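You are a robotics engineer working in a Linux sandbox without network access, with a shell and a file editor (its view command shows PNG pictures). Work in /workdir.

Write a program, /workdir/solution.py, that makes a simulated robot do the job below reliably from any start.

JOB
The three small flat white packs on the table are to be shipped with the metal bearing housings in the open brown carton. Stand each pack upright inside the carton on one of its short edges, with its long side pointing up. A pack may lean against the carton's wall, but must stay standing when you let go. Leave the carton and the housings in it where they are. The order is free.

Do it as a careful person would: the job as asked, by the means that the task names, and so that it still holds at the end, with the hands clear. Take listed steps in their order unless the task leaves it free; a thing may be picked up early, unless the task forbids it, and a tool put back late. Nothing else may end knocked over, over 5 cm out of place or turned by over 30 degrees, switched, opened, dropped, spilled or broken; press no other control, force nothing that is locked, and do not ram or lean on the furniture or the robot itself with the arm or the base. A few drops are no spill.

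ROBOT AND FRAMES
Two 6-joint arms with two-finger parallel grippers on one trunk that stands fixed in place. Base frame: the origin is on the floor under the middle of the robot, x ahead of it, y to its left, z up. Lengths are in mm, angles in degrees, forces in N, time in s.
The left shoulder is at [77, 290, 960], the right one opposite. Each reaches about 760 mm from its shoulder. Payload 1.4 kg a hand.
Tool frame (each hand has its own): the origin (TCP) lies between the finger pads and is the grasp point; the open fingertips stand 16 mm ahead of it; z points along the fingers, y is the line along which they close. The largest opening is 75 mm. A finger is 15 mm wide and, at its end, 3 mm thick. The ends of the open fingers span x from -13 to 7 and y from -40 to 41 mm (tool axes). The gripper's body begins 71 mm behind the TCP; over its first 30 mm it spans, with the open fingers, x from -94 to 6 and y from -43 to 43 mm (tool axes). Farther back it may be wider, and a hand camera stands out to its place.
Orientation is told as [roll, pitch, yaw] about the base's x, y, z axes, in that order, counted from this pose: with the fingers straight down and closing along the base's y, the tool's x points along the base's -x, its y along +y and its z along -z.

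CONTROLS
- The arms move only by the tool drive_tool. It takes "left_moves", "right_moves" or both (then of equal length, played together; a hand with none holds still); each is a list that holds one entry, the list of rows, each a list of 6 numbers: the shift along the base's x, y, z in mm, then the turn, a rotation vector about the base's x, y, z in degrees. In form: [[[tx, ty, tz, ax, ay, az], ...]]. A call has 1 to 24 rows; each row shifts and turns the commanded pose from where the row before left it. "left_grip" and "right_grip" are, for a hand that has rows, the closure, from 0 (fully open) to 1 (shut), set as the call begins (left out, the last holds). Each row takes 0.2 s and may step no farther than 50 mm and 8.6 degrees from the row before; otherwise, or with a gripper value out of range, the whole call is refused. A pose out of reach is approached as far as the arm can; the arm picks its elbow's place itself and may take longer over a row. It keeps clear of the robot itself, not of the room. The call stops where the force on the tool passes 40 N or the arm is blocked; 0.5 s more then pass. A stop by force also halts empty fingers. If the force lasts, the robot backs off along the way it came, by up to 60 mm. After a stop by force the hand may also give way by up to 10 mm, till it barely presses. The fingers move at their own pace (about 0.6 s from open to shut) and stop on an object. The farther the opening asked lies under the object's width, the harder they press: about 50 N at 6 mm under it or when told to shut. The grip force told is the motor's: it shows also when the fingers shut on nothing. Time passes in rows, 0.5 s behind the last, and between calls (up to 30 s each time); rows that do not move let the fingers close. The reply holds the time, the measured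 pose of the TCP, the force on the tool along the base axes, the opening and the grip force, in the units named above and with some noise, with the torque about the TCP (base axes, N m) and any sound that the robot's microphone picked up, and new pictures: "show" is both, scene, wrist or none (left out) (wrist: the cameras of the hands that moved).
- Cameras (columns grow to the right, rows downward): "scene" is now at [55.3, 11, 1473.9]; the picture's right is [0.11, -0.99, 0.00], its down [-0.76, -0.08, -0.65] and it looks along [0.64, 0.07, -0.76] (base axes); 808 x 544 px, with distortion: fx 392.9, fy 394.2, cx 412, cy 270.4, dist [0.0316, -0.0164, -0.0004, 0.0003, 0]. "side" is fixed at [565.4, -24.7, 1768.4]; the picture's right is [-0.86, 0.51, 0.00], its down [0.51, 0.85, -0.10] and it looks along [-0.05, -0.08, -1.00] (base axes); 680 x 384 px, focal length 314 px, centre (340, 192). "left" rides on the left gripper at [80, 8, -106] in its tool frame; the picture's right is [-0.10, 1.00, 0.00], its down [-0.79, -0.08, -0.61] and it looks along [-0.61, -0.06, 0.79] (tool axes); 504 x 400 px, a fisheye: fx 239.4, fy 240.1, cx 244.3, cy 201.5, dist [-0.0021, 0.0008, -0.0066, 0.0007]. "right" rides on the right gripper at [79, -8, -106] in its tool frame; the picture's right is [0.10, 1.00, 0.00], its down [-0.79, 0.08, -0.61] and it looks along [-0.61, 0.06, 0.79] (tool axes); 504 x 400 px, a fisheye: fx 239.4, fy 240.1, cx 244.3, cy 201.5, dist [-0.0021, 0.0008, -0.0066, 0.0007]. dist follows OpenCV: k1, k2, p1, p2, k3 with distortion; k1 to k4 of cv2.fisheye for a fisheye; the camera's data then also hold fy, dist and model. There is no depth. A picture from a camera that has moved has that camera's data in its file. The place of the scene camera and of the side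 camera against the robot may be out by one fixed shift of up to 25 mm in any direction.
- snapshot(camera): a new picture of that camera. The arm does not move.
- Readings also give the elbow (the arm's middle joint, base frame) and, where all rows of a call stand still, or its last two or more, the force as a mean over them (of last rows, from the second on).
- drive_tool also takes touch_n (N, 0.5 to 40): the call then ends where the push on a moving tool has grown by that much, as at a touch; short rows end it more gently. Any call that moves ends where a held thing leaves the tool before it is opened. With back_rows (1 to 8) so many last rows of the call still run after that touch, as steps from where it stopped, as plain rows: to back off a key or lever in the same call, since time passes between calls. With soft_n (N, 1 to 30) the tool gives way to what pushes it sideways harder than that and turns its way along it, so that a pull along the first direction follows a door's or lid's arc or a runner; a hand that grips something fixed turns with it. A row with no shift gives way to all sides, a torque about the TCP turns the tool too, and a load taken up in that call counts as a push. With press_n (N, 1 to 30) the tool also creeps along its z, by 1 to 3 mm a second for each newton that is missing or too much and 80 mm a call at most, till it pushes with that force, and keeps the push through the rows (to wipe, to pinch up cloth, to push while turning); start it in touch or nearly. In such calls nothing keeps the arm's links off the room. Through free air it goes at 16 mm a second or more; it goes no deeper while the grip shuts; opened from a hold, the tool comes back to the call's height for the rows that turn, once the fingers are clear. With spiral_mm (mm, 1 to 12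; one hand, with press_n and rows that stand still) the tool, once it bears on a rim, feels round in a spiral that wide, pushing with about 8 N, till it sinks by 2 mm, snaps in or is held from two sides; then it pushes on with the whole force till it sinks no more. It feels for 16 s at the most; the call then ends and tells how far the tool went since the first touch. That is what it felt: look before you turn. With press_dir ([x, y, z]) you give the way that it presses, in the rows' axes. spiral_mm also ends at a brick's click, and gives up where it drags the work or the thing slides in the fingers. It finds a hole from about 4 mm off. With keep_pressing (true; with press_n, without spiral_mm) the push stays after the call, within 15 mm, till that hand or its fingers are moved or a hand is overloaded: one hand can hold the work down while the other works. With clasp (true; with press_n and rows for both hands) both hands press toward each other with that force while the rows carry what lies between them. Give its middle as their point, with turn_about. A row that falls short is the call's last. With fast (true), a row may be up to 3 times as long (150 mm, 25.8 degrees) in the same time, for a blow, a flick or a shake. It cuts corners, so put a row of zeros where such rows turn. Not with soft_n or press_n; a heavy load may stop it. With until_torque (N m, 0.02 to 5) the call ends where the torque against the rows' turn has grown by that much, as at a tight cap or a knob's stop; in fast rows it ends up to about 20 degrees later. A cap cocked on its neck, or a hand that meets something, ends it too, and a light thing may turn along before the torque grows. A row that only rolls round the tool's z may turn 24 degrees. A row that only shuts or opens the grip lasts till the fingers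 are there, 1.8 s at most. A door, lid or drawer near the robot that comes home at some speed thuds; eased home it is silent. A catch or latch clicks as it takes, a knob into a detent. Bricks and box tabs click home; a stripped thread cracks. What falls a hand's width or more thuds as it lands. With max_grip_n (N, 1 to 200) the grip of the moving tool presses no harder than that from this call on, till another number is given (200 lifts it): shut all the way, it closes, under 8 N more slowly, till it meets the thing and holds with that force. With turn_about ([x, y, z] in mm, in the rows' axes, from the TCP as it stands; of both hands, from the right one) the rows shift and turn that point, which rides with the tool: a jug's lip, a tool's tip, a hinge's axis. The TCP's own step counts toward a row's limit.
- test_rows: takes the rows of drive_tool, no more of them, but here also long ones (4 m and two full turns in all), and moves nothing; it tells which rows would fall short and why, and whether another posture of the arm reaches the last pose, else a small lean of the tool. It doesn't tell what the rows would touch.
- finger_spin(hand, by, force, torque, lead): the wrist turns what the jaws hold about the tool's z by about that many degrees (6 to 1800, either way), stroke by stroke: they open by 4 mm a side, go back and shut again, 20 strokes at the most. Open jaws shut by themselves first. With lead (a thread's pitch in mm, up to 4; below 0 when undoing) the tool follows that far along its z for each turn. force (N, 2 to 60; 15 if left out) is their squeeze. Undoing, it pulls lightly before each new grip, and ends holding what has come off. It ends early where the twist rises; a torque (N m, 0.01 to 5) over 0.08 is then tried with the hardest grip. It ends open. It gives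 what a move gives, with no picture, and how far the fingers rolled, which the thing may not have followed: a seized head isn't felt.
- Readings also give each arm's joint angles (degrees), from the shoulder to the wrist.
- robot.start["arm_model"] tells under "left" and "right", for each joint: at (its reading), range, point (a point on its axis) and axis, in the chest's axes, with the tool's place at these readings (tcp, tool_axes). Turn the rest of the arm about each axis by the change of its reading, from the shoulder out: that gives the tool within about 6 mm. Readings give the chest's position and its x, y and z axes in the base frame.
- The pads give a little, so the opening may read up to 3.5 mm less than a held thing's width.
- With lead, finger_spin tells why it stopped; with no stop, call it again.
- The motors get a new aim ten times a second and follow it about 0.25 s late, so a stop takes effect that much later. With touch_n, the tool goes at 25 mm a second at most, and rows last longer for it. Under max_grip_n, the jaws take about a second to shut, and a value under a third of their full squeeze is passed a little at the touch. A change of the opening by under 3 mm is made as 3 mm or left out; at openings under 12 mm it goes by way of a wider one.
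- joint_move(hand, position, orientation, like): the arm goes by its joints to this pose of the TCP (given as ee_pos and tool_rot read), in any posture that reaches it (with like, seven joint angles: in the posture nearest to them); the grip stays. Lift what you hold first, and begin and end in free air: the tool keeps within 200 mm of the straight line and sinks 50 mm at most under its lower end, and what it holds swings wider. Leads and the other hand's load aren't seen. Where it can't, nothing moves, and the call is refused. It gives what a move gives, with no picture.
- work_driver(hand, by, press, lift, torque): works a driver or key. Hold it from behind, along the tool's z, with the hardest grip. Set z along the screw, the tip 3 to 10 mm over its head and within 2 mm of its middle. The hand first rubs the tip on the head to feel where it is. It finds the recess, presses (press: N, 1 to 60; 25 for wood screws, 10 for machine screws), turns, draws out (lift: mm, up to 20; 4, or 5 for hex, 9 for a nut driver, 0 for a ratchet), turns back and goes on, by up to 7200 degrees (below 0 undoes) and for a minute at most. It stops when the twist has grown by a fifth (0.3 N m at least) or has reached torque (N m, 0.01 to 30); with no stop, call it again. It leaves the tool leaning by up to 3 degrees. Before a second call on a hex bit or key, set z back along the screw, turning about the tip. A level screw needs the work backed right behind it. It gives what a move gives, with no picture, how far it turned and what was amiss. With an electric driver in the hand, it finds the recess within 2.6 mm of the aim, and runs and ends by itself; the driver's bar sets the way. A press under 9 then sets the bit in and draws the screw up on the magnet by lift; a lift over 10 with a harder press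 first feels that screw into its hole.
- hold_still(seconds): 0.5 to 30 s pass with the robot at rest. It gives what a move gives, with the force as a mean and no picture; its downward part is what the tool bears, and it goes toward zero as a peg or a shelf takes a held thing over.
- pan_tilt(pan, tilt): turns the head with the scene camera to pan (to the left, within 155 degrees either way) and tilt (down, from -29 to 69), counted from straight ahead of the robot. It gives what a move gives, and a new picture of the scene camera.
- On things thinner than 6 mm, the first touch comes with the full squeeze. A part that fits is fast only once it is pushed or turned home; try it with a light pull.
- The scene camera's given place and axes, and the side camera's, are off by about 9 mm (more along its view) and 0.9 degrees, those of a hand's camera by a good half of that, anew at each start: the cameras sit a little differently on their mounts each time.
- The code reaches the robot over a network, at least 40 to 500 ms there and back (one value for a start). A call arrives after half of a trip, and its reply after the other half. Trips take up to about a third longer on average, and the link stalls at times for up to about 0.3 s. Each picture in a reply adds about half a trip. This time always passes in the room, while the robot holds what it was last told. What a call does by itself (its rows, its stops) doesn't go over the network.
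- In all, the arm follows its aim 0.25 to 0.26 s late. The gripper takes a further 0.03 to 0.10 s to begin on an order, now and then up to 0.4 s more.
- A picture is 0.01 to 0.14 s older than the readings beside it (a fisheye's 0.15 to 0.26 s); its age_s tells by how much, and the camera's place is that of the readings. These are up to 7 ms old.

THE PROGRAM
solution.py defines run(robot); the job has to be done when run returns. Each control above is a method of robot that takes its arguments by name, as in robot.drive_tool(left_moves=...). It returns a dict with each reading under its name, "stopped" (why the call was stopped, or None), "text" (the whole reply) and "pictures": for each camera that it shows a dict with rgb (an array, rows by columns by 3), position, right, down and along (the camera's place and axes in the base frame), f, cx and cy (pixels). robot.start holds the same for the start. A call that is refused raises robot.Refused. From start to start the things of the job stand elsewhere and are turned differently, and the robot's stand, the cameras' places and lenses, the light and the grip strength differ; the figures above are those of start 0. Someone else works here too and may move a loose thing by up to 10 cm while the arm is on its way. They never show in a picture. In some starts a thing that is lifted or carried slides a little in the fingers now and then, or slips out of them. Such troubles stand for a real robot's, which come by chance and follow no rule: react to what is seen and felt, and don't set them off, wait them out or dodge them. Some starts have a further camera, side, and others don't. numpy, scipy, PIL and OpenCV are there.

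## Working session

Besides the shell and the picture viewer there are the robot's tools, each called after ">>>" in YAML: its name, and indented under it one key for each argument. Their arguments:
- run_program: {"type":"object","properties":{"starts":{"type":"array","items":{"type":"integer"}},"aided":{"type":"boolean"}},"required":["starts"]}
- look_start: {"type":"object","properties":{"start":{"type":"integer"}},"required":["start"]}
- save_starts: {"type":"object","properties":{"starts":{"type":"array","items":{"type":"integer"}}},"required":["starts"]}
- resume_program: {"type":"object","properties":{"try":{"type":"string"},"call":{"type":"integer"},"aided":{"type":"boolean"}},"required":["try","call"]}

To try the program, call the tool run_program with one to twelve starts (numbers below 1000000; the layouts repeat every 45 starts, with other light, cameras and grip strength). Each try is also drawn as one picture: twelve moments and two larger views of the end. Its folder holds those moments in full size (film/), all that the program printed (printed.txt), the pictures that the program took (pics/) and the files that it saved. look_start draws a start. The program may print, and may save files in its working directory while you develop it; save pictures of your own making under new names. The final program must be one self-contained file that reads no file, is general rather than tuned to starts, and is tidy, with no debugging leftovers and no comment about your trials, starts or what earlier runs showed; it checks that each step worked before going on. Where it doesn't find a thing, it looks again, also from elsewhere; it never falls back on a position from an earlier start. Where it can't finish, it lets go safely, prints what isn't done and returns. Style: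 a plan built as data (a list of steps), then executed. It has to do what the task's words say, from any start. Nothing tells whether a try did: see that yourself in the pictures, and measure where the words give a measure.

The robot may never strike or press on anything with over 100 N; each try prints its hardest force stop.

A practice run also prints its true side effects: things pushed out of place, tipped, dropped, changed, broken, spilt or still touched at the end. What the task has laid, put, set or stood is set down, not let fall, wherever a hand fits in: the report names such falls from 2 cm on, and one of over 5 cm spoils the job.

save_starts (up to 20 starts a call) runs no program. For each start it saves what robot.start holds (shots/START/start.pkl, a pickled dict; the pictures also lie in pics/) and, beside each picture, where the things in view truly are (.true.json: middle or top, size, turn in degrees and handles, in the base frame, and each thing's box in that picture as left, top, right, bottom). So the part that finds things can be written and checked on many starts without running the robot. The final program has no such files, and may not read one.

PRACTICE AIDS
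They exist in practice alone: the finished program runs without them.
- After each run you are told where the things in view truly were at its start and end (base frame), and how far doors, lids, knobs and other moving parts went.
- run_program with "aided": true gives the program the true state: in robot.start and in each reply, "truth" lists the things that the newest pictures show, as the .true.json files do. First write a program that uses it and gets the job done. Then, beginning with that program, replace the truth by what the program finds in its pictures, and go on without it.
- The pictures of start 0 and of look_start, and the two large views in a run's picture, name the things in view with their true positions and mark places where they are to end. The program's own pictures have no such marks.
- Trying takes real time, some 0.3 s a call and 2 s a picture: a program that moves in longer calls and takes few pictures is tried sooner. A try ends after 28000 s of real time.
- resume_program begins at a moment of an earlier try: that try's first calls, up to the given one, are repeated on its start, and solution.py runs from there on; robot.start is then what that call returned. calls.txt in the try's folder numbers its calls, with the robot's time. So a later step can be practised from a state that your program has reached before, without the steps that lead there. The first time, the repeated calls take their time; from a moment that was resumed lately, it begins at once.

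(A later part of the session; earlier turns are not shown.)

View /workdir/v/a.png

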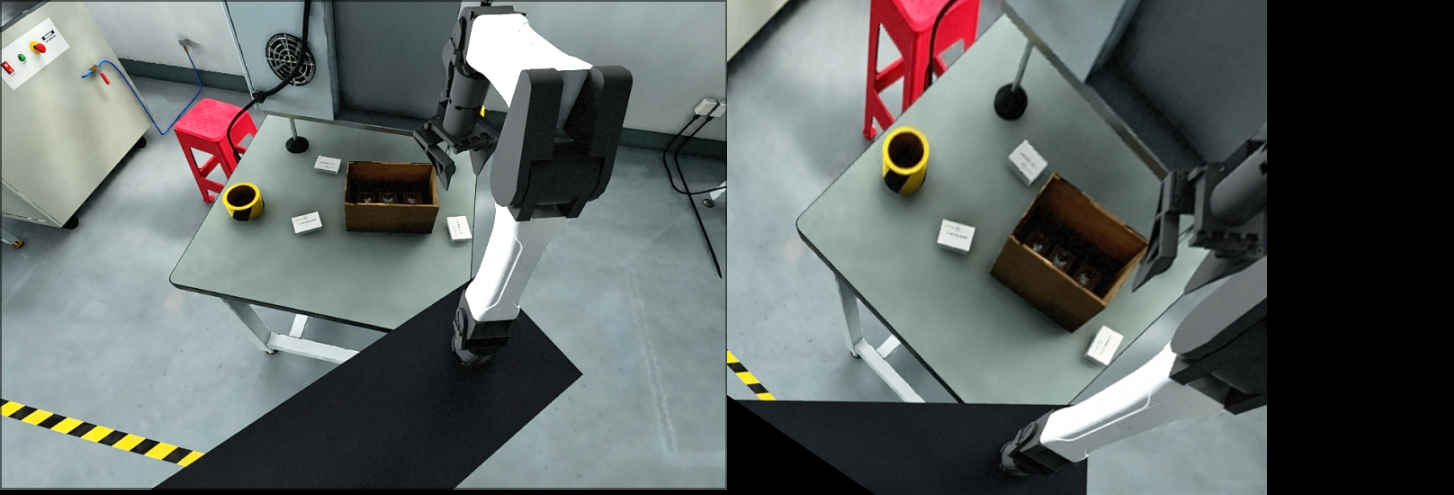

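```bash
cd /workdir && sed -E 's/est\(c\) //; s/ +/ /g; s/\[ /[/g; s/the //g; s/\.0( |$)/\1/g' runs/022_start51/log.txt | awk '/stand pack in/{n=1} /grip pack|survey/{n=0} n' | cut -c1-190 | head -60
```

```text
#52 t95.5 stand pack in carton right cost=213.4 wall=2 along=-36 tip=-30 lean=14 rest=11 drop=35 arch=0 slope=1 inward=14 hand=right
 [13] carton 1.00 [643. 5.1 -89.6] swing -24 pinch [-28.7 0. 3. ] [83.8 -38.5 170.9] true-est [-1.2 -0.4 0.1] tilt 98 (was -23; 0.97)
 lower #56 n1 off [-0.3 1.8 -0.7] F [-6.7 -3.9 -2.1] w 49.6
 lower #57 n0 off [0.6 -0.6 1.6] F [-7.9 -3.7 -0.3] w 49.6
 [14] carton 1.00 [642.9 4.9 -89.6] swing -24 pinch [-28.7 0. 3. ] [93. 7.4 96.6] true-est [-0.7 -1.6 0.4] tilt 98
 lower #59 n0 off [0.2 -0.2 0.9] F [-7.4 -3.2 -1.3] w 49.6
 lower #60 n0 off [0.5 0.1 0.2] F [0.6 0.2 -0.1] w 49.6
 lower #63 n2 off [-1.7 -0.2 -2.5] F [-0.7 -0.2 -2.6] w 49.6
 lower #65 n1 off [-1.5 0.9 -1.3] F [-0.6 -0.2 0.5] w 49.6
#68 t122 check that pack stands cost=213.4 wall=2 along=-36 tip=-30 lean=14 rest=11 drop=35 arch=0 slope=1 inward=14 hand=right out=4 found=1 checked=0
 [15] carton 0.97 [643.1 4.9 -89.5]
 standing 0.94 [-20. -7.3] [97. 36. 38.] true-est [2.5 4.6 20. ] tilt 88
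#104 t180.4 stand pack in carton left cost=43.5 wall=0 along=18 tip=24 lean=18 rest=11 drop=35 arch=0 slope=1 inward=14 hand=left
 [21] carton 0.96 [644.8 3.6 -89.9] swing -28 pinch [-28. 0. 3.] [-81.8 -42.3 166.5] true-est [-4. -3.2 1.5] tilt 97 (was -27; 0.97)
 lower #110 n3 off [-2.8 1.7 -4.5] F [-3.6 1. -1.1] w 49.6
 lower #114 n3 off [-1.1 -0. -3.2] F [2.9 -1.4 0.2] w 49.6
 [22] carton 0.89 [646.6 0.8 -90.2] swing -28 pinch [-28. 0. 3.] [-93. -8.8 92.1] true-est [-4.2 -2.5 1.9] tilt 96
 lower #118 n2 off [0.1 0.2 0.4] F [0.3 -2. 0.7] w 49.6
 lower #119 n0 off [0.1 0.2 0.4] F [-0.2 -2.1 0.7] w 49.6
 lower #122 n2 off [-1.3 1.5 -0.8] F [1.3 -1.8 -1.7] w 49.6
 lower #124 n1 off [-1. 0.9 -0.3] F [9.1 -4.2 0.4] w 49.6
#127 t215.5 check that pack stands cost=43.5 wall=0 along=18 tip=24 lean=18 rest=11 drop=35 arch=0 slope=1 inward=14 hand=left out=4 found=1 checked=0
 [23] carton 0.95 [647.3 0.2 -90.4]
 standing 1.00 [-5.3 0.7] [-97. 18. 38.] true-est [-3.8 -6.2 0. ] tilt 90
#160 t268.5 stand pack in carton left cost=45 wall=1 along=0 tip=-12 lean=30 rest=16 drop=35 arch=10 slope=0 inward=14 hand=left
 [29] carton 0.98 [648.5 -0.3 -90.7] swing -46 pinch [-25.3 0. 3. ] [-11.5 -43.2 172.6] true-est [-1.3 -0.5 0.4] tilt 96 (was -46; 0.85)
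 lower #165 n3 off [-2.2 0.4 -4.4] F [-3.8 2.7 -0.5] w 49.6
 lower #169 n3 off [-2.4 1.1 -7.9] F [1.6 -1.1 0.3] w 49.6
trouble: left hand is held up on its way into carton
#177 t295 stand pack in carton left cost=49.4 wall=1 along=48 tip=-6 lean=28 rest=11 drop=35 arch=10 slope=0 inward=14 hand=left
 [32] carton 0.84 [649.3 -3.1 -91.1] swing -42 pinch [-25.3 0. 3. ] [-50.1 -43. 162.9] true-est [-0.7 -1.2 1.1] tilt 95 (was -46; 0.92)
 lower #182 n3 off [0.6 -1.2 1. ] F [1.6 -1.4 -0.9] w 49.6
 lower #184 n1 off [0.5 -0.4 -0.1] F [-0.2 0.6 -2.4] w 49.6
 [33] carton 0.99 [651. -5.2 -91.3] swing -42 pinch [-25.3 0. 3. ] [-55.2 -53.6 88.4] true-est [0.2 -1.4 1.6] tilt 100
 lower #188 n2 off [6. -3.1 -4.1] F [-3.4 0.8 0.9] w 49.6
 lower #191 n2 off [-2.9 1.1 -16. ] F [6.4 -2.2 0.5] w 49.6
 lower #194 n2 off [5.5 -2.4 -4.7] F [-0.7 0.5 0.4] w 49.6
 lower #196 n1 off [3.6 -1.4 -3.8] F [-7.4 4.3 -0.2] w 49.6
#199 t331.2 check that pack stands cost=49.4 wall=1 along=48 tip=-6 lean=28 rest=11 drop=35 arch=10 slope=0 inward=14 hand=left out=4 found=1 checked=0
 [34] carton 0.00 [651. -5.2 -91.3]
 [34] carton 0.94 (20,) [647.4 -2.5 -90.3]
 standing 0.90 [-0.7 4.7] [-48. -57. 38.] true-est [2.6 -3.3 0. ] tilt 90
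#203 t337.6 check that pack stands cost=213.4 wall=2 along=-56 tip=-30 lean=14 rest=11 drop=35 arch=0 slope=1 inward=14 hand=right out=-7.3 found=1 checked=1
 [35] carton 0.00 [647.4 -2.5 -90.3]
 [35] carton 0.00 (20,) [647.4 -2.5 -90.3]
 [35] carton 1.00 (50,) [642.2 4.5 -87.8]
 standing 0.95 [3.3 -6. ] [97. 56. 38.] true-est [2.9 -15.6 20. ] tilt 87
#208 t348.4 check that pack stands cost=43.5 wall=0 along=12.7 tip=24 lean=18 rest=11 drop=35 arch=0 slope=1 inward=14 hand=left out=0.7 found=1 checked=1
 [36] carton 0.97 [642. 2.2 -87.7]
 standing 1.00 [0. 0.] [-97. 12.7 38. ] true-est [-3.3 0.1 0. ] tilt 90
done ['[100. 40. 58.] 87', '[-45. -60. 38.] 90', '[-100. 13. 38.] 90']
```

```bash
cd /workdir; ls; wc -l lib/*; cat mk.sh; cat ed.py
```

```text
dev.py
ed.py
exp
feas.py
g1.py
g2.py
g3.py
gam.py
kin0.py
layouts.py
lg.sh
lib
lib_v1
lib_v2
lib_v3
mk.sh
mont.py
pics
runs
shots
showlog.py
sl.py
solution.py
src
start0
summ.py
summ.txt
summ2.py
t1.py
t10.py
t11.py
t12.py
t13.py
t14.py
t15.py
t16.py
t17.py
t18.py
t19.py
t2.py
t20.py
t21.py
t22.py
t23.py
t24.py
t25.py
t26.py
t27.py
t28.py
t29.py
t3.py
t30.py
t31.py
t32.py
t33.py
t34.py
t35.py
t36.py
t37.py
t38.py
t39.py
t4.py
t40.py
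t41.py
t42.py
t43.py
t4b.py
t5.py
t6.py
t7.py
t8.py
t9.py
t_card.py
t_ik.py
v
  141 lib/a_geom.py
  158 lib/b_cam.py
  179 lib/c_find.py
   54 lib/d_belief.py
  179 lib/e_arm.py
  150 lib/f_see.py
   83 lib/g_room.py
  308 lib/h_plan.py
  398 lib/i_job.py
  117 lib/j_run.py
 1767 total
#!/bin/bash
cd /workdir; if [ "$1" = final ]; then cat lib/[a-j]_*.py > solution.py; else cat lib/[a-j]_*.py exp/k2.py > solution.py; fi; python -c "import ast;ast.parse(open('solution.py').read())"; wc -l solution.py
def sub(path,*pairs):
    s=open(path).read()
    for a,b in pairs:
        assert s.count(a)==1,(path,a,s.count(a))
        s=s.replace(a,b)
    open(path,'w').write(s)
def between(path,a,b,new):
    s=open(path).read(); i=s.index(a); k=len(s) if b is None else s.index(b,i)
    open(path,'w').write(s[:i]+new+s[k:])
```

```bash
cd /workdir; cat lib/a_geom.py lib/b_cam.py lib/c_find.py
```

```text
import collections
import contextlib
import functools
import itertools
import math
import types

import cv2
import numpy as np
from scipy.spatial.transform import Rotation

# ----------------------------------------------------------------------------- the things (mm)

TABLE = 750.0                            # height of the table top
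PACK = np.array([70.0, 50.0, 16.0])      # a white card on top of a clear blister
CARTON = np.array([224.0, 144.0, 112.0])
RIM = TABLE + CARTON[2]
FLOOR = TABLE + 3.0                      # the carton's floor
WALL = 3.0
HOUSING = np.array([50.0, 40.0, 20.0])
PLATE = 11.0                             # height of a housing's base plate over the table

# ----------------------------------------------------------------------------- poses (4 x 4)

X, Y, Z = np.eye(3)


def unit(v):
    return v / np.maximum(np.linalg.norm(v, axis=-1, keepdims=True), 1e-9)


def shift(v):
    v = np.asarray(v, float)
    pose = np.tile(np.eye(4), v.shape[:-1] + (1, 1))
    pose[..., :3, 3] = v
    return pose


def turn(axis, degrees=1.0):
    v = np.radians(np.asarray(degrees, float))[..., None] * np.asarray(axis, float)
    angle = np.linalg.norm(v, axis=-1)[..., None, None]
    cross = np.zeros(v.shape[:-1] + (4, 4))
    cross[..., [2, 0, 1], [1, 2, 0]], cross[..., [1, 2, 0], [2, 0, 1]] = v, -v
    return np.eye(4) + np.sinc(angle / np.pi) * cross + np.sinc(angle / 2 / np.pi) ** 2 / 2 * cross @ cross


def vector(x, y, z):
    return np.stack(np.broadcast_arrays(x, y, z), -1)


def place(pose):
    return pose[..., :3, 3]


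def distance(a, b):
    return np.linalg.norm(place(a) - place(b), axis=-1)


def heading(pose):
    return math.degrees(math.atan2(pose[1, 0], pose[0, 0]))


def carry(pose, points):
    return np.asarray(points, float) @ np.swapaxes(pose[..., :3, :3], -1, -2) + pose[..., None, :3, 3]


def step_between(a, b):
    """Shift and rotation vector, in the base's axes, that lead from pose a to pose b."""
    return np.r_[place(b) - place(a), np.degrees(Rotation.from_matrix(b[:3, :3] @ a[:3, :3].T).as_rotvec())]


def stepped(pose, step):
    out = turn(step[3:]) @ pose
    out[:3, 3] = place(pose) + step[:3]
    return out


def with_slope(function, x, among=None):
    """A function's value at x and its derivatives there."""
    value = function(x)
    slope = np.zeros((len(value), len(x)))
    for i in range(len(x)) if among is None else among:
        slope[:, i] = (function(x + 0.02 * (np.arange(len(x)) == i)) - value) / 0.02
    return value, slope


def on_table(x, y, yaw, height=0.0):
    return shift(vector(x, y, TABLE + height)) @ turn(Z, yaw)


inv = np.linalg.inv
DOWN = turn(Y, 180)

# ----------------------------------------------------------------------------- the arms' reach

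SIDE = {"left": 1.0, "right": -1.0}
OTHER = {"left": "right", "right": "left"}
UPPER_ARM, FOREARM, FOREARM_BEND = 264.0, math.hypot(245.0, 60.0), math.degrees(math.atan2(60.0, 245.0))
LIMITS = np.array([[-148, -88, 29, -88, 2, -118], [173, 118, 175, 88, 178, 118]])


def shoulder(hand):
    return np.array([60.0, 300.0 * SIDE[hand], 960.0])


def joints(hand, pose):
    """The six joint angles for tool poses; for a pose that is too far, those of the stretched arm."""
    x, z = pose[..., :3, 0], pose[..., :3, 2]
    wrist = place(pose) - 166.3 * z - 44.0 * x - shoulder(hand)
    swing = np.arctan2(wrist[..., 1], wrist[..., 0])
    c, s = np.cos(swing), np.sin(swing)
    lean = np.arcsin(np.clip(z[..., 1] * c - z[..., 0] * s, -1, 1))
    pitch = np.arctan2(z[..., 0] * c + z[..., 1] * s, -z[..., 2])
    x_out, x_side = x[..., 0] * c + x[..., 1] * s, x[..., 1] * c - x[..., 0] * s
    roll = np.arctan2((x_out * np.sin(pitch) - x[..., 2] * np.cos(pitch)) * np.sin(lean) - x_side * np.cos(lean),
                      -x_out * np.cos(pitch) - x[..., 2] * np.sin(pitch))
    out = np.hypot(wrist[..., 0], wrist[..., 1]) - 20.0 - 74.0 * np.sin(pitch)
    up = wrist[..., 2] + 74.0 * np.cos(pitch)
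    span = np.hypot(out, up)
    bend = np.arccos(np.clip((span ** 2 - UPPER_ARM ** 2 - FOREARM ** 2) / (2 * UPPER_ARM * FOREARM), -1, 1))
    q2 = np.degrees(np.arctan2(out, up) - np.arctan2(FOREARM * np.sin(bend), UPPER_ARM + FOREARM * np.cos(bend)))
    q3 = np.degrees(bend) + FOREARM_BEND
    swing, lean, pitch, roll = np.degrees([swing, lean, pitch, roll])
    side = SIDE[hand]
    return np.stack([-side * swing, q2, q3, 180.0 - pitch - q2 - q3, 90 + side * lean, side * roll], -1)


def bearing(hand, pose):
    """The direction in which a place lies from the shoulder."""
    way = place(pose) - shoulder(hand)
    return np.degrees(np.arctan2(way[..., 1], way[..., 0]))


def tool_pose(hand, q):
    """The tool's pose for joint angles."""
    q1, q2, q3, q4, q5, q6 = np.moveaxis(np.asarray(q, float), -1, 0)
    side = SIDE[hand]
    return (shift(shoulder(hand)) @ turn(Z, -side * q1) @ shift(20 * X) @ turn(Y, q2) @ shift(UPPER_ARM * Z)
            @ turn(Y, q3) @ shift([-60, 0, 245]) @ turn(Y, q4) @ shift(74 * Z) @ turn(X, side * (90 - q5))
            @ turn(Z, -side * q6) @ shift([44, 0, 166.3]))


# ----------------------------------------------------------------------------- pictures

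EDGE_NOISE = 1.5                         # pixels; neighbouring dots of an edge err together


class View:
    """A picture with its lens and the pose that its camera reports."""

    def __init__(self, picture):
        self.rgb = picture["rgb"].astype(np.float32)
        u, _, vt = np.linalg.svd(np.column_stack([picture["right"], picture["down"], picture["along"]]))
        self.pose = shift(picture["position"])
        self.pose[:3, :3] = u @ vt
        self.focal = np.array([picture["f"], picture.get("fy", picture["f"])], float)
        self.centre = np.array([picture["cx"], picture["cy"]], float)
        self.dist = np.array(picture.get("dist", np.zeros(5)), float)
        self.fisheye = picture.get("model") == "fisheye"
        self.clear = np.ones(self.rgb.shape[:2], np.uint8)
        if self.fisheye:
            rows, columns = np.indices(self.clear.shape)
            self.clear[np.hypot(columns - self.centre[0], rows - self.centre[1]) > 1.03 * self.focal[0]] = 0
        self.clear[:2], self.clear[-2:], self.clear[:, :2], self.clear[:, -2:] = 0, 0, 0, 0
        soft = cv2.GaussianBlur(self.rgb, (0, 0), 0.7)
        self.white = soft.min(2)
        brown = 25 * (np.log(soft[..., 0] + 8) - 1.3 * np.log(soft[..., 2] + 8))
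        self.brown = np.minimum(brown, np.percentile(brown[self.clear > 0], 25) + (18 if self.fisheye else 40),
                                dtype=np.float32)
        self.card_layers = (self.white ** 3 / 255 ** 2, self.white)
        self.carton_layers = (self.brown, 0.25 * soft[..., 0] - soft[..., 2])

    def pixels(self, points):
        """Where points given in the camera's own frame show in the picture."""
        k, flat, depth = self.dist, points[..., :2], points[..., 2:]
        if self.fisheye:
            r = np.linalg.norm(flat, axis=-1, keepdims=True) + 1e-9
            t = np.arctan2(r, depth)
            return flat / r * t * np.polyval([k[3], k[2], k[1], k[0], 1], t * t) * self.focal + self.centre
        x, y = np.moveaxis(np.clip(flat / np.maximum(depth, 1.0), -2, 2), -1, 0)
        r2 = x * x + y * y
        gain = np.polyval([k[4], k[1], k[0], 1], r2)
        return np.stack([x * gain + 2 * k[2] * x * y + k[3] * (r2 + 2 * x * x),
                         y * gain + 2 * k[3] * x * y + k[2] * (r2 + 2 * y * y)], -1) * self.focal + self.centre

    def project(self, points):
        return self.pixels((np.asarray(points, float) - place(self.pose)) @ self.pose[:3, :3])

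    def rays(self, pixels):
        """Unit directions, in the base's axes, in which pixels look."""
        want = (np.asarray(pixels, float) - self.centre) / self.focal
        m = want.copy()
        for _ in range(6):
            r = np.linalg.norm(m, axis=-1, keepdims=True) + 1e-9
            v = np.concatenate([m * np.sin(r) / r, np.cos(r)] if self.fisheye else [m, np.ones_like(r)], -1)
            m += want - (self.pixels(100 * v) - self.centre) / self.focal
        return unit(v) @ self.pose[:3, :3].T

    def on_level(self, pixels, height):
        v = self.rays(pixels)
        return place(self.pose) + v * ((height - self.pose[2, 3]) / np.minimum(v[..., 2:], -1e-3))

    def hide(self, points, margin=4):
        """Takes what a convex body covers out of the usable part of the picture."""
        ahead = points[unit(points - place(self.pose)) @ self.pose[:3, 2] > 0.3]
        if len(ahead):
            hull = cv2.convexHull(np.round(self.project(ahead)).astype(np.int32))
            cv2.fillConvexPoly(self.clear, hull, 0)
            cv2.polylines(self.clear, [hull], True, 0, 2 * margin + 1)


def sample(image, pixels, how=cv2.INTER_LINEAR):
    flat = np.asarray(pixels, np.float32).reshape(-1, 2)
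    padded = np.resize(flat, (len(flat) // 1000 + 1, 1000, 2))
    values = cv2.remap(image, padded[..., 0], padded[..., 1], how, borderMode=cv2.BORDER_CONSTANT)
    return values.ravel()[:len(flat)].reshape(np.shape(pixels)[:-1])


def dotted(lines, spacing, inset=2.0):
    """Points along lines, each with the line's direction and the way out of the body that it bounds."""
    dots = []
    for a, b, outward in lines:
        length = np.linalg.norm(b - a)
        dots += [(a + (b - a) * s / length, (b - a) / length, outward)
                 for s in np.linspace(inset, length - inset, max(2, int(length / spacing)))]
    return np.moveaxis(np.array(dots), 1, 0)


def card_edges(spacing=3.0):
    half, top = PACK / 2, PACK[2] / 2 * Z
    return dotted([(top + s * half * a - half * b, top + s * half * a + half * b, s * a)
                   for a, b in ((X, Y), (Y, X)) for s in (1, -1)], spacing)


def box_outline(half, eye, spacing):
    """The edges that bound a box about the origin as it is seen from the eye."""
    lines = []
    for (a, b, c), s, t in itertools.product(((X, Y, Z), (Y, Z, X), (Z, X, Y)), (1, -1), (1, -1)):
        sees_a, sees_b = s * eye @ a > half @ a, t * eye @ b > half @ b
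        if sees_a != sees_b:
            middle = half * (s * a + t * b)
            lines.append((middle - half * c, middle + half * c, t * b if sees_a else s * a))
    return dotted(lines, spacing)


def edge_pixels(view, poses, edges):
    """For poses in the camera's frame: where a body's edge dots show, and the ways along and out of the edges."""
    points, along, outward = edges
    at = view.pixels(carry(poses, points))
    tangent = unit(view.pixels(carry(poses, points + along)) - at)
    normal = tangent[..., ::-1] * [1, -1]
    return at, tangent, normal * np.sign(((view.pixels(carry(poses, points + outward)) - at) * normal).sum(-1))[..., None]


def edge_contrast(view, poses, edges, width=1.5):
    """How clearly, from -1 to 1, a light body at each of the poses stands out along its edges."""
    at, _, normal = edge_pixels(view, inv(view.pose) @ poses, edges)
    light = np.log(view.white + 10)
    fall = sample(light, at - width * normal) - sample(light, at + width * normal)
    return (np.tanh(4 * fall) * sample(view.clear, at, cv2.INTER_NEAREST)).mean(-1)


Fit = collections.namedtuple("Fit", "pose miss share")


def fit_edges(view, layers, edges, guess, doubt, reaches):
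    """Moves a body's pose, in the camera's frame, till its edges lie where the picture falls off outward.

    The first of `layers` picks the edge and the second places it. `doubt` is the covariance of the
    step from `guess` to the true pose. The result holds the pose, a function that weighs any pose
    against the edges found, and the share of the outline that fits."""
    points = edges[0]
    dots, firmness, step = np.arange(len(points)), inv(doubt), np.zeros(6)
    for far in reaches:
        at, tangent, normal = edge_pixels(view, stepped(guess, step), edges)
        offsets = np.arange(-far - 1, far + 1.01, 0.5)
        line = at[:, None] + offsets[:, None] * normal[:, None]
        profiles = [sum(sample(layer, line + k * tangent[:, None]) for k in (-1, 0, 1)) / 3 for layer in layers]
        merit, fall = [profile[:, :-2] - profile[:, 2:] for profile in profiles]
        usable = sample(view.clear, line, cv2.INTER_NEAREST) > 0
        i = (merit * usable[:, :-2] * usable[:, 2:])[:, 1:-1].argmax(1) + 1
        for way in (1, 1, 1, -1, -1):
            i = np.clip(i + way * (fall[dots, i + way] > fall[dots, i]), 1, fall.shape[1] - 2)
        before, peak, after = fall[dots, i - 1], fall[dots, i], fall[dots, i + 1]
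        found = offsets[i + 1] + np.clip((before - after) / np.minimum(before - 2 * peak + after, -1e-3), -2, 2) / 4
        visible = usable[:, len(offsets) // 2]
        good = visible & usable[dots, i] & usable[dots, i + 2] & (peak > 2.0)

        def miss(pose):
            return ((view.pixels(carry(pose, points)) - at) * normal).sum(1) - found

        for _ in range(4):
            r, slope = with_slope(lambda s: miss(stepped(guess, s)), step)
            weight = good / (1 + (r / max(0.6, far / 5)) ** 2) / EDGE_NOISE ** 2
            step = step - np.linalg.solve(slope.T * weight @ slope + firmness, slope.T * weight @ r + firmness @ step)
    pose = stepped(guess, step)
    fits = good & (abs(miss(pose)) < 1.3)
    return Fit(pose, lambda pose: miss(pose) * fits / EDGE_NOISE, fits.sum() / max(visible.sum(), 0.3 * len(dots)))


# ----------------------------------------------------------------------------- finding the things


def finger_points(opening, side):
    """Corners of one finger in the tool's frame."""
    corners = [(7, 0, 16), (7, 3, 16), (-8, 0, 16), (-8, 3, 16), (7, 0, -64), (7, 25, -47), (7, 25, -64),
               (-62, 0, -36), (-93, 0, -47), (-93, 25, -47), (-93, 25, -64), (-93, 0, -64)]
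    return (np.array(corners, float) + opening / 2 * Y) * [1, side, 1]


def filled(points, steps=5):
    """The points with further ones between them, so that a lens bends their hull."""
    share = np.linspace(0, 1, steps)[:, None, None, None]
    return (points[:, None] * share + points[None] * (1 - share)).reshape(-1, 3)


def box_corners(half):
    return np.array(list(itertools.product((-1, 1), repeat=3))) * half


def hide_gripper(view, tool, opening):
    for side in (1, -1):
        view.hide(carry(tool, filled(finger_points(opening, side))))
    view.hide(carry(tool, filled(box_corners([50, 55, 35]) + [-44, 0, -81])))


def carton_middle(carton):
    return carton @ shift(CARTON[2] / 2 * Z)


def carton_outline(view, carton, spacing):
    return box_outline(CARTON / 2, place(inv(carton_middle(carton)) @ view.pose), spacing)


def search_carton(view, near, radius, yaws, step=7.0):
    """The pose within `radius` of `near` at which the carton's outline fits the picture best."""
    grid = np.arange(-radius, radius + 1, step)
    moves = np.array([(x, y, 0) for x in grid for y in grid if math.hypot(x, y) <= radius])
    best = (-np.inf, None)
    for yaw in yaws:
        guess = on_table(*near[:2], yaw)
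        points, _, outward = carton_outline(view, guess, 14.0)
        at = carry(carton_middle(guess), points)[None] + moves[:, None]
        across = step * outward @ guess[:3, :3].T
        inside, outside = view.project(at - across), view.project(at + across)
        usable = sample(view.clear, inside, cv2.INTER_NEAREST) * sample(view.clear, outside, cv2.INTER_NEAREST)
        contrast = np.clip(sample(view.brown, inside) - sample(view.brown, outside), -20, 20)
        score = (contrast * usable).sum(1) / np.maximum(usable.sum(1), 0.6 * len(points))
        if score.max() > best[0]:
            best = (score.max(), shift(moves[score.argmax()]) @ guess)
    return best


def find_fingertip(view, behind, tool, opening, side):
    """A fingertip's place in the tool's frame and the pixel at which it shows, or None.

    `behind` is the same view with the fingers out of the way."""
    wedge = (np.array([(7, 0, 16), (7, 2.5, 16), (-8, 0, 16), (-30, 0, -6), (7, 10, -12)]) + opening / 2 * Y)
    wedge[:, 1] *= side
    at = view.project(carry(tool, wedge))
    size, search = 23, 24
    column, row = np.round(at[0]).astype(int) - [size // 2, size // 3]
    shape = np.zeros((8 * size, 8 * size), np.float32)
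    cv2.fillConvexPoly(shape, cv2.convexHull(np.round((at - [column, row] + 0.5) * 8).astype(np.int32)), 1.0)
    shape = cv2.GaussianBlur(cv2.resize(shape, (size, size), interpolation=cv2.INTER_AREA), (0, 0), 1.0)
    window = np.s_[row - search:row + search + size, column - search:column + search + size]
    cover = np.clip(3.0 * (behind.white[window] - view.white[window]) / (behind.white[window] + 15), 0, 1)
    match = cv2.resize(cv2.matchTemplate(cover, shape, cv2.TM_CCOEFF_NORMED), None, fx=5, fy=5,
                       interpolation=cv2.INTER_CUBIC)
    _, quality, _, best = cv2.minMaxLoc(match)
    return (wedge[0], at[0] + (np.array(best) - 2) / 5 - search) if quality > 0.75 else None


def find_cards(view):
    """Poses of the packs that lie flat in a picture, the likeliest first."""
    found = []
    for level in range(235, 55, -12):
        bright = ((view.white > level) & (view.clear > 0)).astype(np.uint8)
        for contour in cv2.findContours(bright, cv2.RETR_LIST, cv2.CHAIN_APPROX_NONE)[0]:
            if not 80 < cv2.contourArea(contour) < 40000 or view.rays(contour[::8, 0])[:, 2].max() > -0.15:
                continue
            rim = view.on_level(contour[:, 0], TABLE + PACK[2])[:, :2].astype(np.float32)
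            middle, sides, yaw = cv2.minAreaRect(rim)
            error = max(*abs(np.sort(sides) / PACK[1::-1] - 1), 1 - cv2.contourArea(rim) / max(np.prod(sides), 1))
            if error < 0.24:
                found.append((error, on_table(*middle, yaw + 90 * (sides[0] < sides[1]), PACK[2] / 2)))
    cards = []
    for _, card in sorted(found, key=lambda f: f[0]):
        if all(distance(card, other) > 35 for other in cards):
            cards.append(card)
    return cards



def blobs(mask, least):
    """The outlines of a mask's patches, the largest first."""
    mask = cv2.morphologyEx(mask.astype(np.uint8), cv2.MORPH_CLOSE, np.ones((5, 5), np.uint8))
    contours = cv2.findContours(mask, cv2.RETR_EXTERNAL, cv2.CHAIN_APPROX_NONE)[0]
    return [c[:, 0] for c in sorted(contours, key=cv2.contourArea, reverse=True) if cv2.contourArea(c) > least]


def within_reach(point):
    return point[0] > 120 and math.hypot(*point[:2]) < 950


def find_carton(view):
    """The carton's pose, from the brown patch that its outline fits best, or None."""
    red, green, blue = np.moveaxis(cv2.GaussianBlur(view.rgb, (0, 0), 1.2), -1, 0)
    brown = (red > 1.15 * green + 2) & (green > 1.2 * blue + 1) & (red < 3 * green)
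    middles = [view.on_level(cv2.minAreaRect(blob)[0], TABLE + CARTON[2] / 2) for blob in blobs(brown, 200)]
    found = [search_carton(view, middle, 84, np.arange(0, 180, 6)) for middle in middles[:4] if within_reach(middle)]
    score, carton = max(found, key=lambda f: f[0], default=(0, None))
    return carton if score > 5 else None


def find_rolls(view):
    """Places and radii of the yellow rolls of tape."""
    red, green, blue = np.moveaxis(view.rgb, -1, 0)
    yellow = (np.minimum(red, green) - blue > 35) & (green > 2 * blue) & (red < 1.5 * green) & (view.clear > 0)
    circles = [cv2.minAreaRect(view.on_level(blob, TABLE + 30)[:, :2].astype(np.float32)) for blob in blobs(yellow, 150)]
    return [(middle, np.clip(min(sides) / 2, 48, 70)) for middle, sides, _ in circles if within_reach(middle)]


def find_housings(view, carton):
    """Middles, in the carton's frame, of the housings whose plates show against its dark floor."""
    half = (CARTON[:2] / 2 - WALL).astype(int)
    points = vector(*np.mgrid[-half[0]:half[0] + 1, -half[1]:half[1] + 1], PLATE)
    light = np.log(sample(cv2.GaussianBlur(view.rgb.mean(2), (0, 0), 0.7), view.project(carry(carton, points))) + 5)
    shown = shows(view, view.pose, carton, carry(carton, points.reshape(-1, 3))).reshape(light.shape)
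    x, y = abs(np.mgrid[-30:31, -25:26]) - HOUSING[:2, None, None] / 2
    inner, outer = [((low < np.maximum(x, y)) & (np.maximum(x, y) <= high)) * 1.0 for low, high in ((-5, -1), (0, 4))]

    def ring_sum(image, ring):
        return cv2.filter2D(image * 1.0, -1, ring, borderType=cv2.BORDER_CONSTANT) / ring.sum()

    seen = [ring_sum(shown, ring) for ring in (inner, outer)]
    score = ring_sum(light * shown, inner) / (seen[0] + 1e-6) - ring_sum(light * shown, outer) / (seen[1] + 1e-6)
    score *= np.minimum(*seen) > 0.7
    peaks = (score > 0.3) & (score >= cv2.dilate(score, np.ones((71, 61), np.uint8)))
    return list(points[peaks][:, :2])


def shows(view, cameras, carton, points):
    """Which points show from each camera pose: clear of the gripper, and not behind the carton's walls."""
    pixels = view.pixels(carry(inv(cameras), points))
    points, eye = carry(inv(carton), points), place(inv(carton) @ cameras)[..., None, :]
    at_rim = points + (eye - points) * (CARTON[2] - points[:, 2:]) / (eye[..., 2:] - points[:, 2:])
    inside = [(abs(p[..., :2]) < CARTON[:2] / 2 - WALL + 0.5).all(-1) for p in (points, at_rim)]
    return (sample(view.clear, pixels, cv2.INTER_NEAREST) > 0) & (inside[0] == inside[1])


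class Table:
    """The table top: what lies between the things on it, and the even patch of that tint around them."""

    def __init__(self, view, things):
        self.outline = np.zeros((0, 2), np.float32)
        self.include(things)
        points = vector(*np.mgrid[100:950:5, -850:750:5], TABLE)
        pixels = view.project(points)
        soft = np.log(cv2.GaussianBlur(view.rgb, (0, 0), 0.8) + 10)
        light, tint = sample(soft[..., 1], pixels), sample(soft[..., 1] - soft[..., 2], pixels)
        even = cv2.morphologyEx(light, cv2.MORPH_GRADIENT, np.ones((3, 3), np.uint8)) < 0.11
        even &= sample(view.clear, pixels, cv2.INTER_NEAREST) > 0
        near = even & (self.margin(shift(points)) > 0)
        tint = cv2.blur(tint, (3, 3))
        even &= abs(tint - np.median(tint[near] if near.any() else 0)) < 0.04
        patches = cv2.connectedComponents(cv2.erode(even.astype(np.uint8), np.ones((3, 3), np.uint8)))[1]
        touching = np.nonzero(np.bincount(patches[near], minlength=1)[1:] > 25)[0] + 1
        self.include(points[np.isin(patches, touching)])

    def include(self, points):
        """Adds points that are known to be on the table, and all between them."""
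        self.outline = cv2.convexHull(np.vstack([self.outline, np.asarray(points)[:, :2]]).astype(np.float32))[:, 0]

    def margin(self, poses):
        """How far places lie within the table's edge."""
        inward = unit(np.roll(self.outline, -1, 0) - self.outline)[:, ::-1] * [-1, 1]
        return ((place(poses)[..., None, :2] - self.outline) * inward).sum(-1).min(-1)
```

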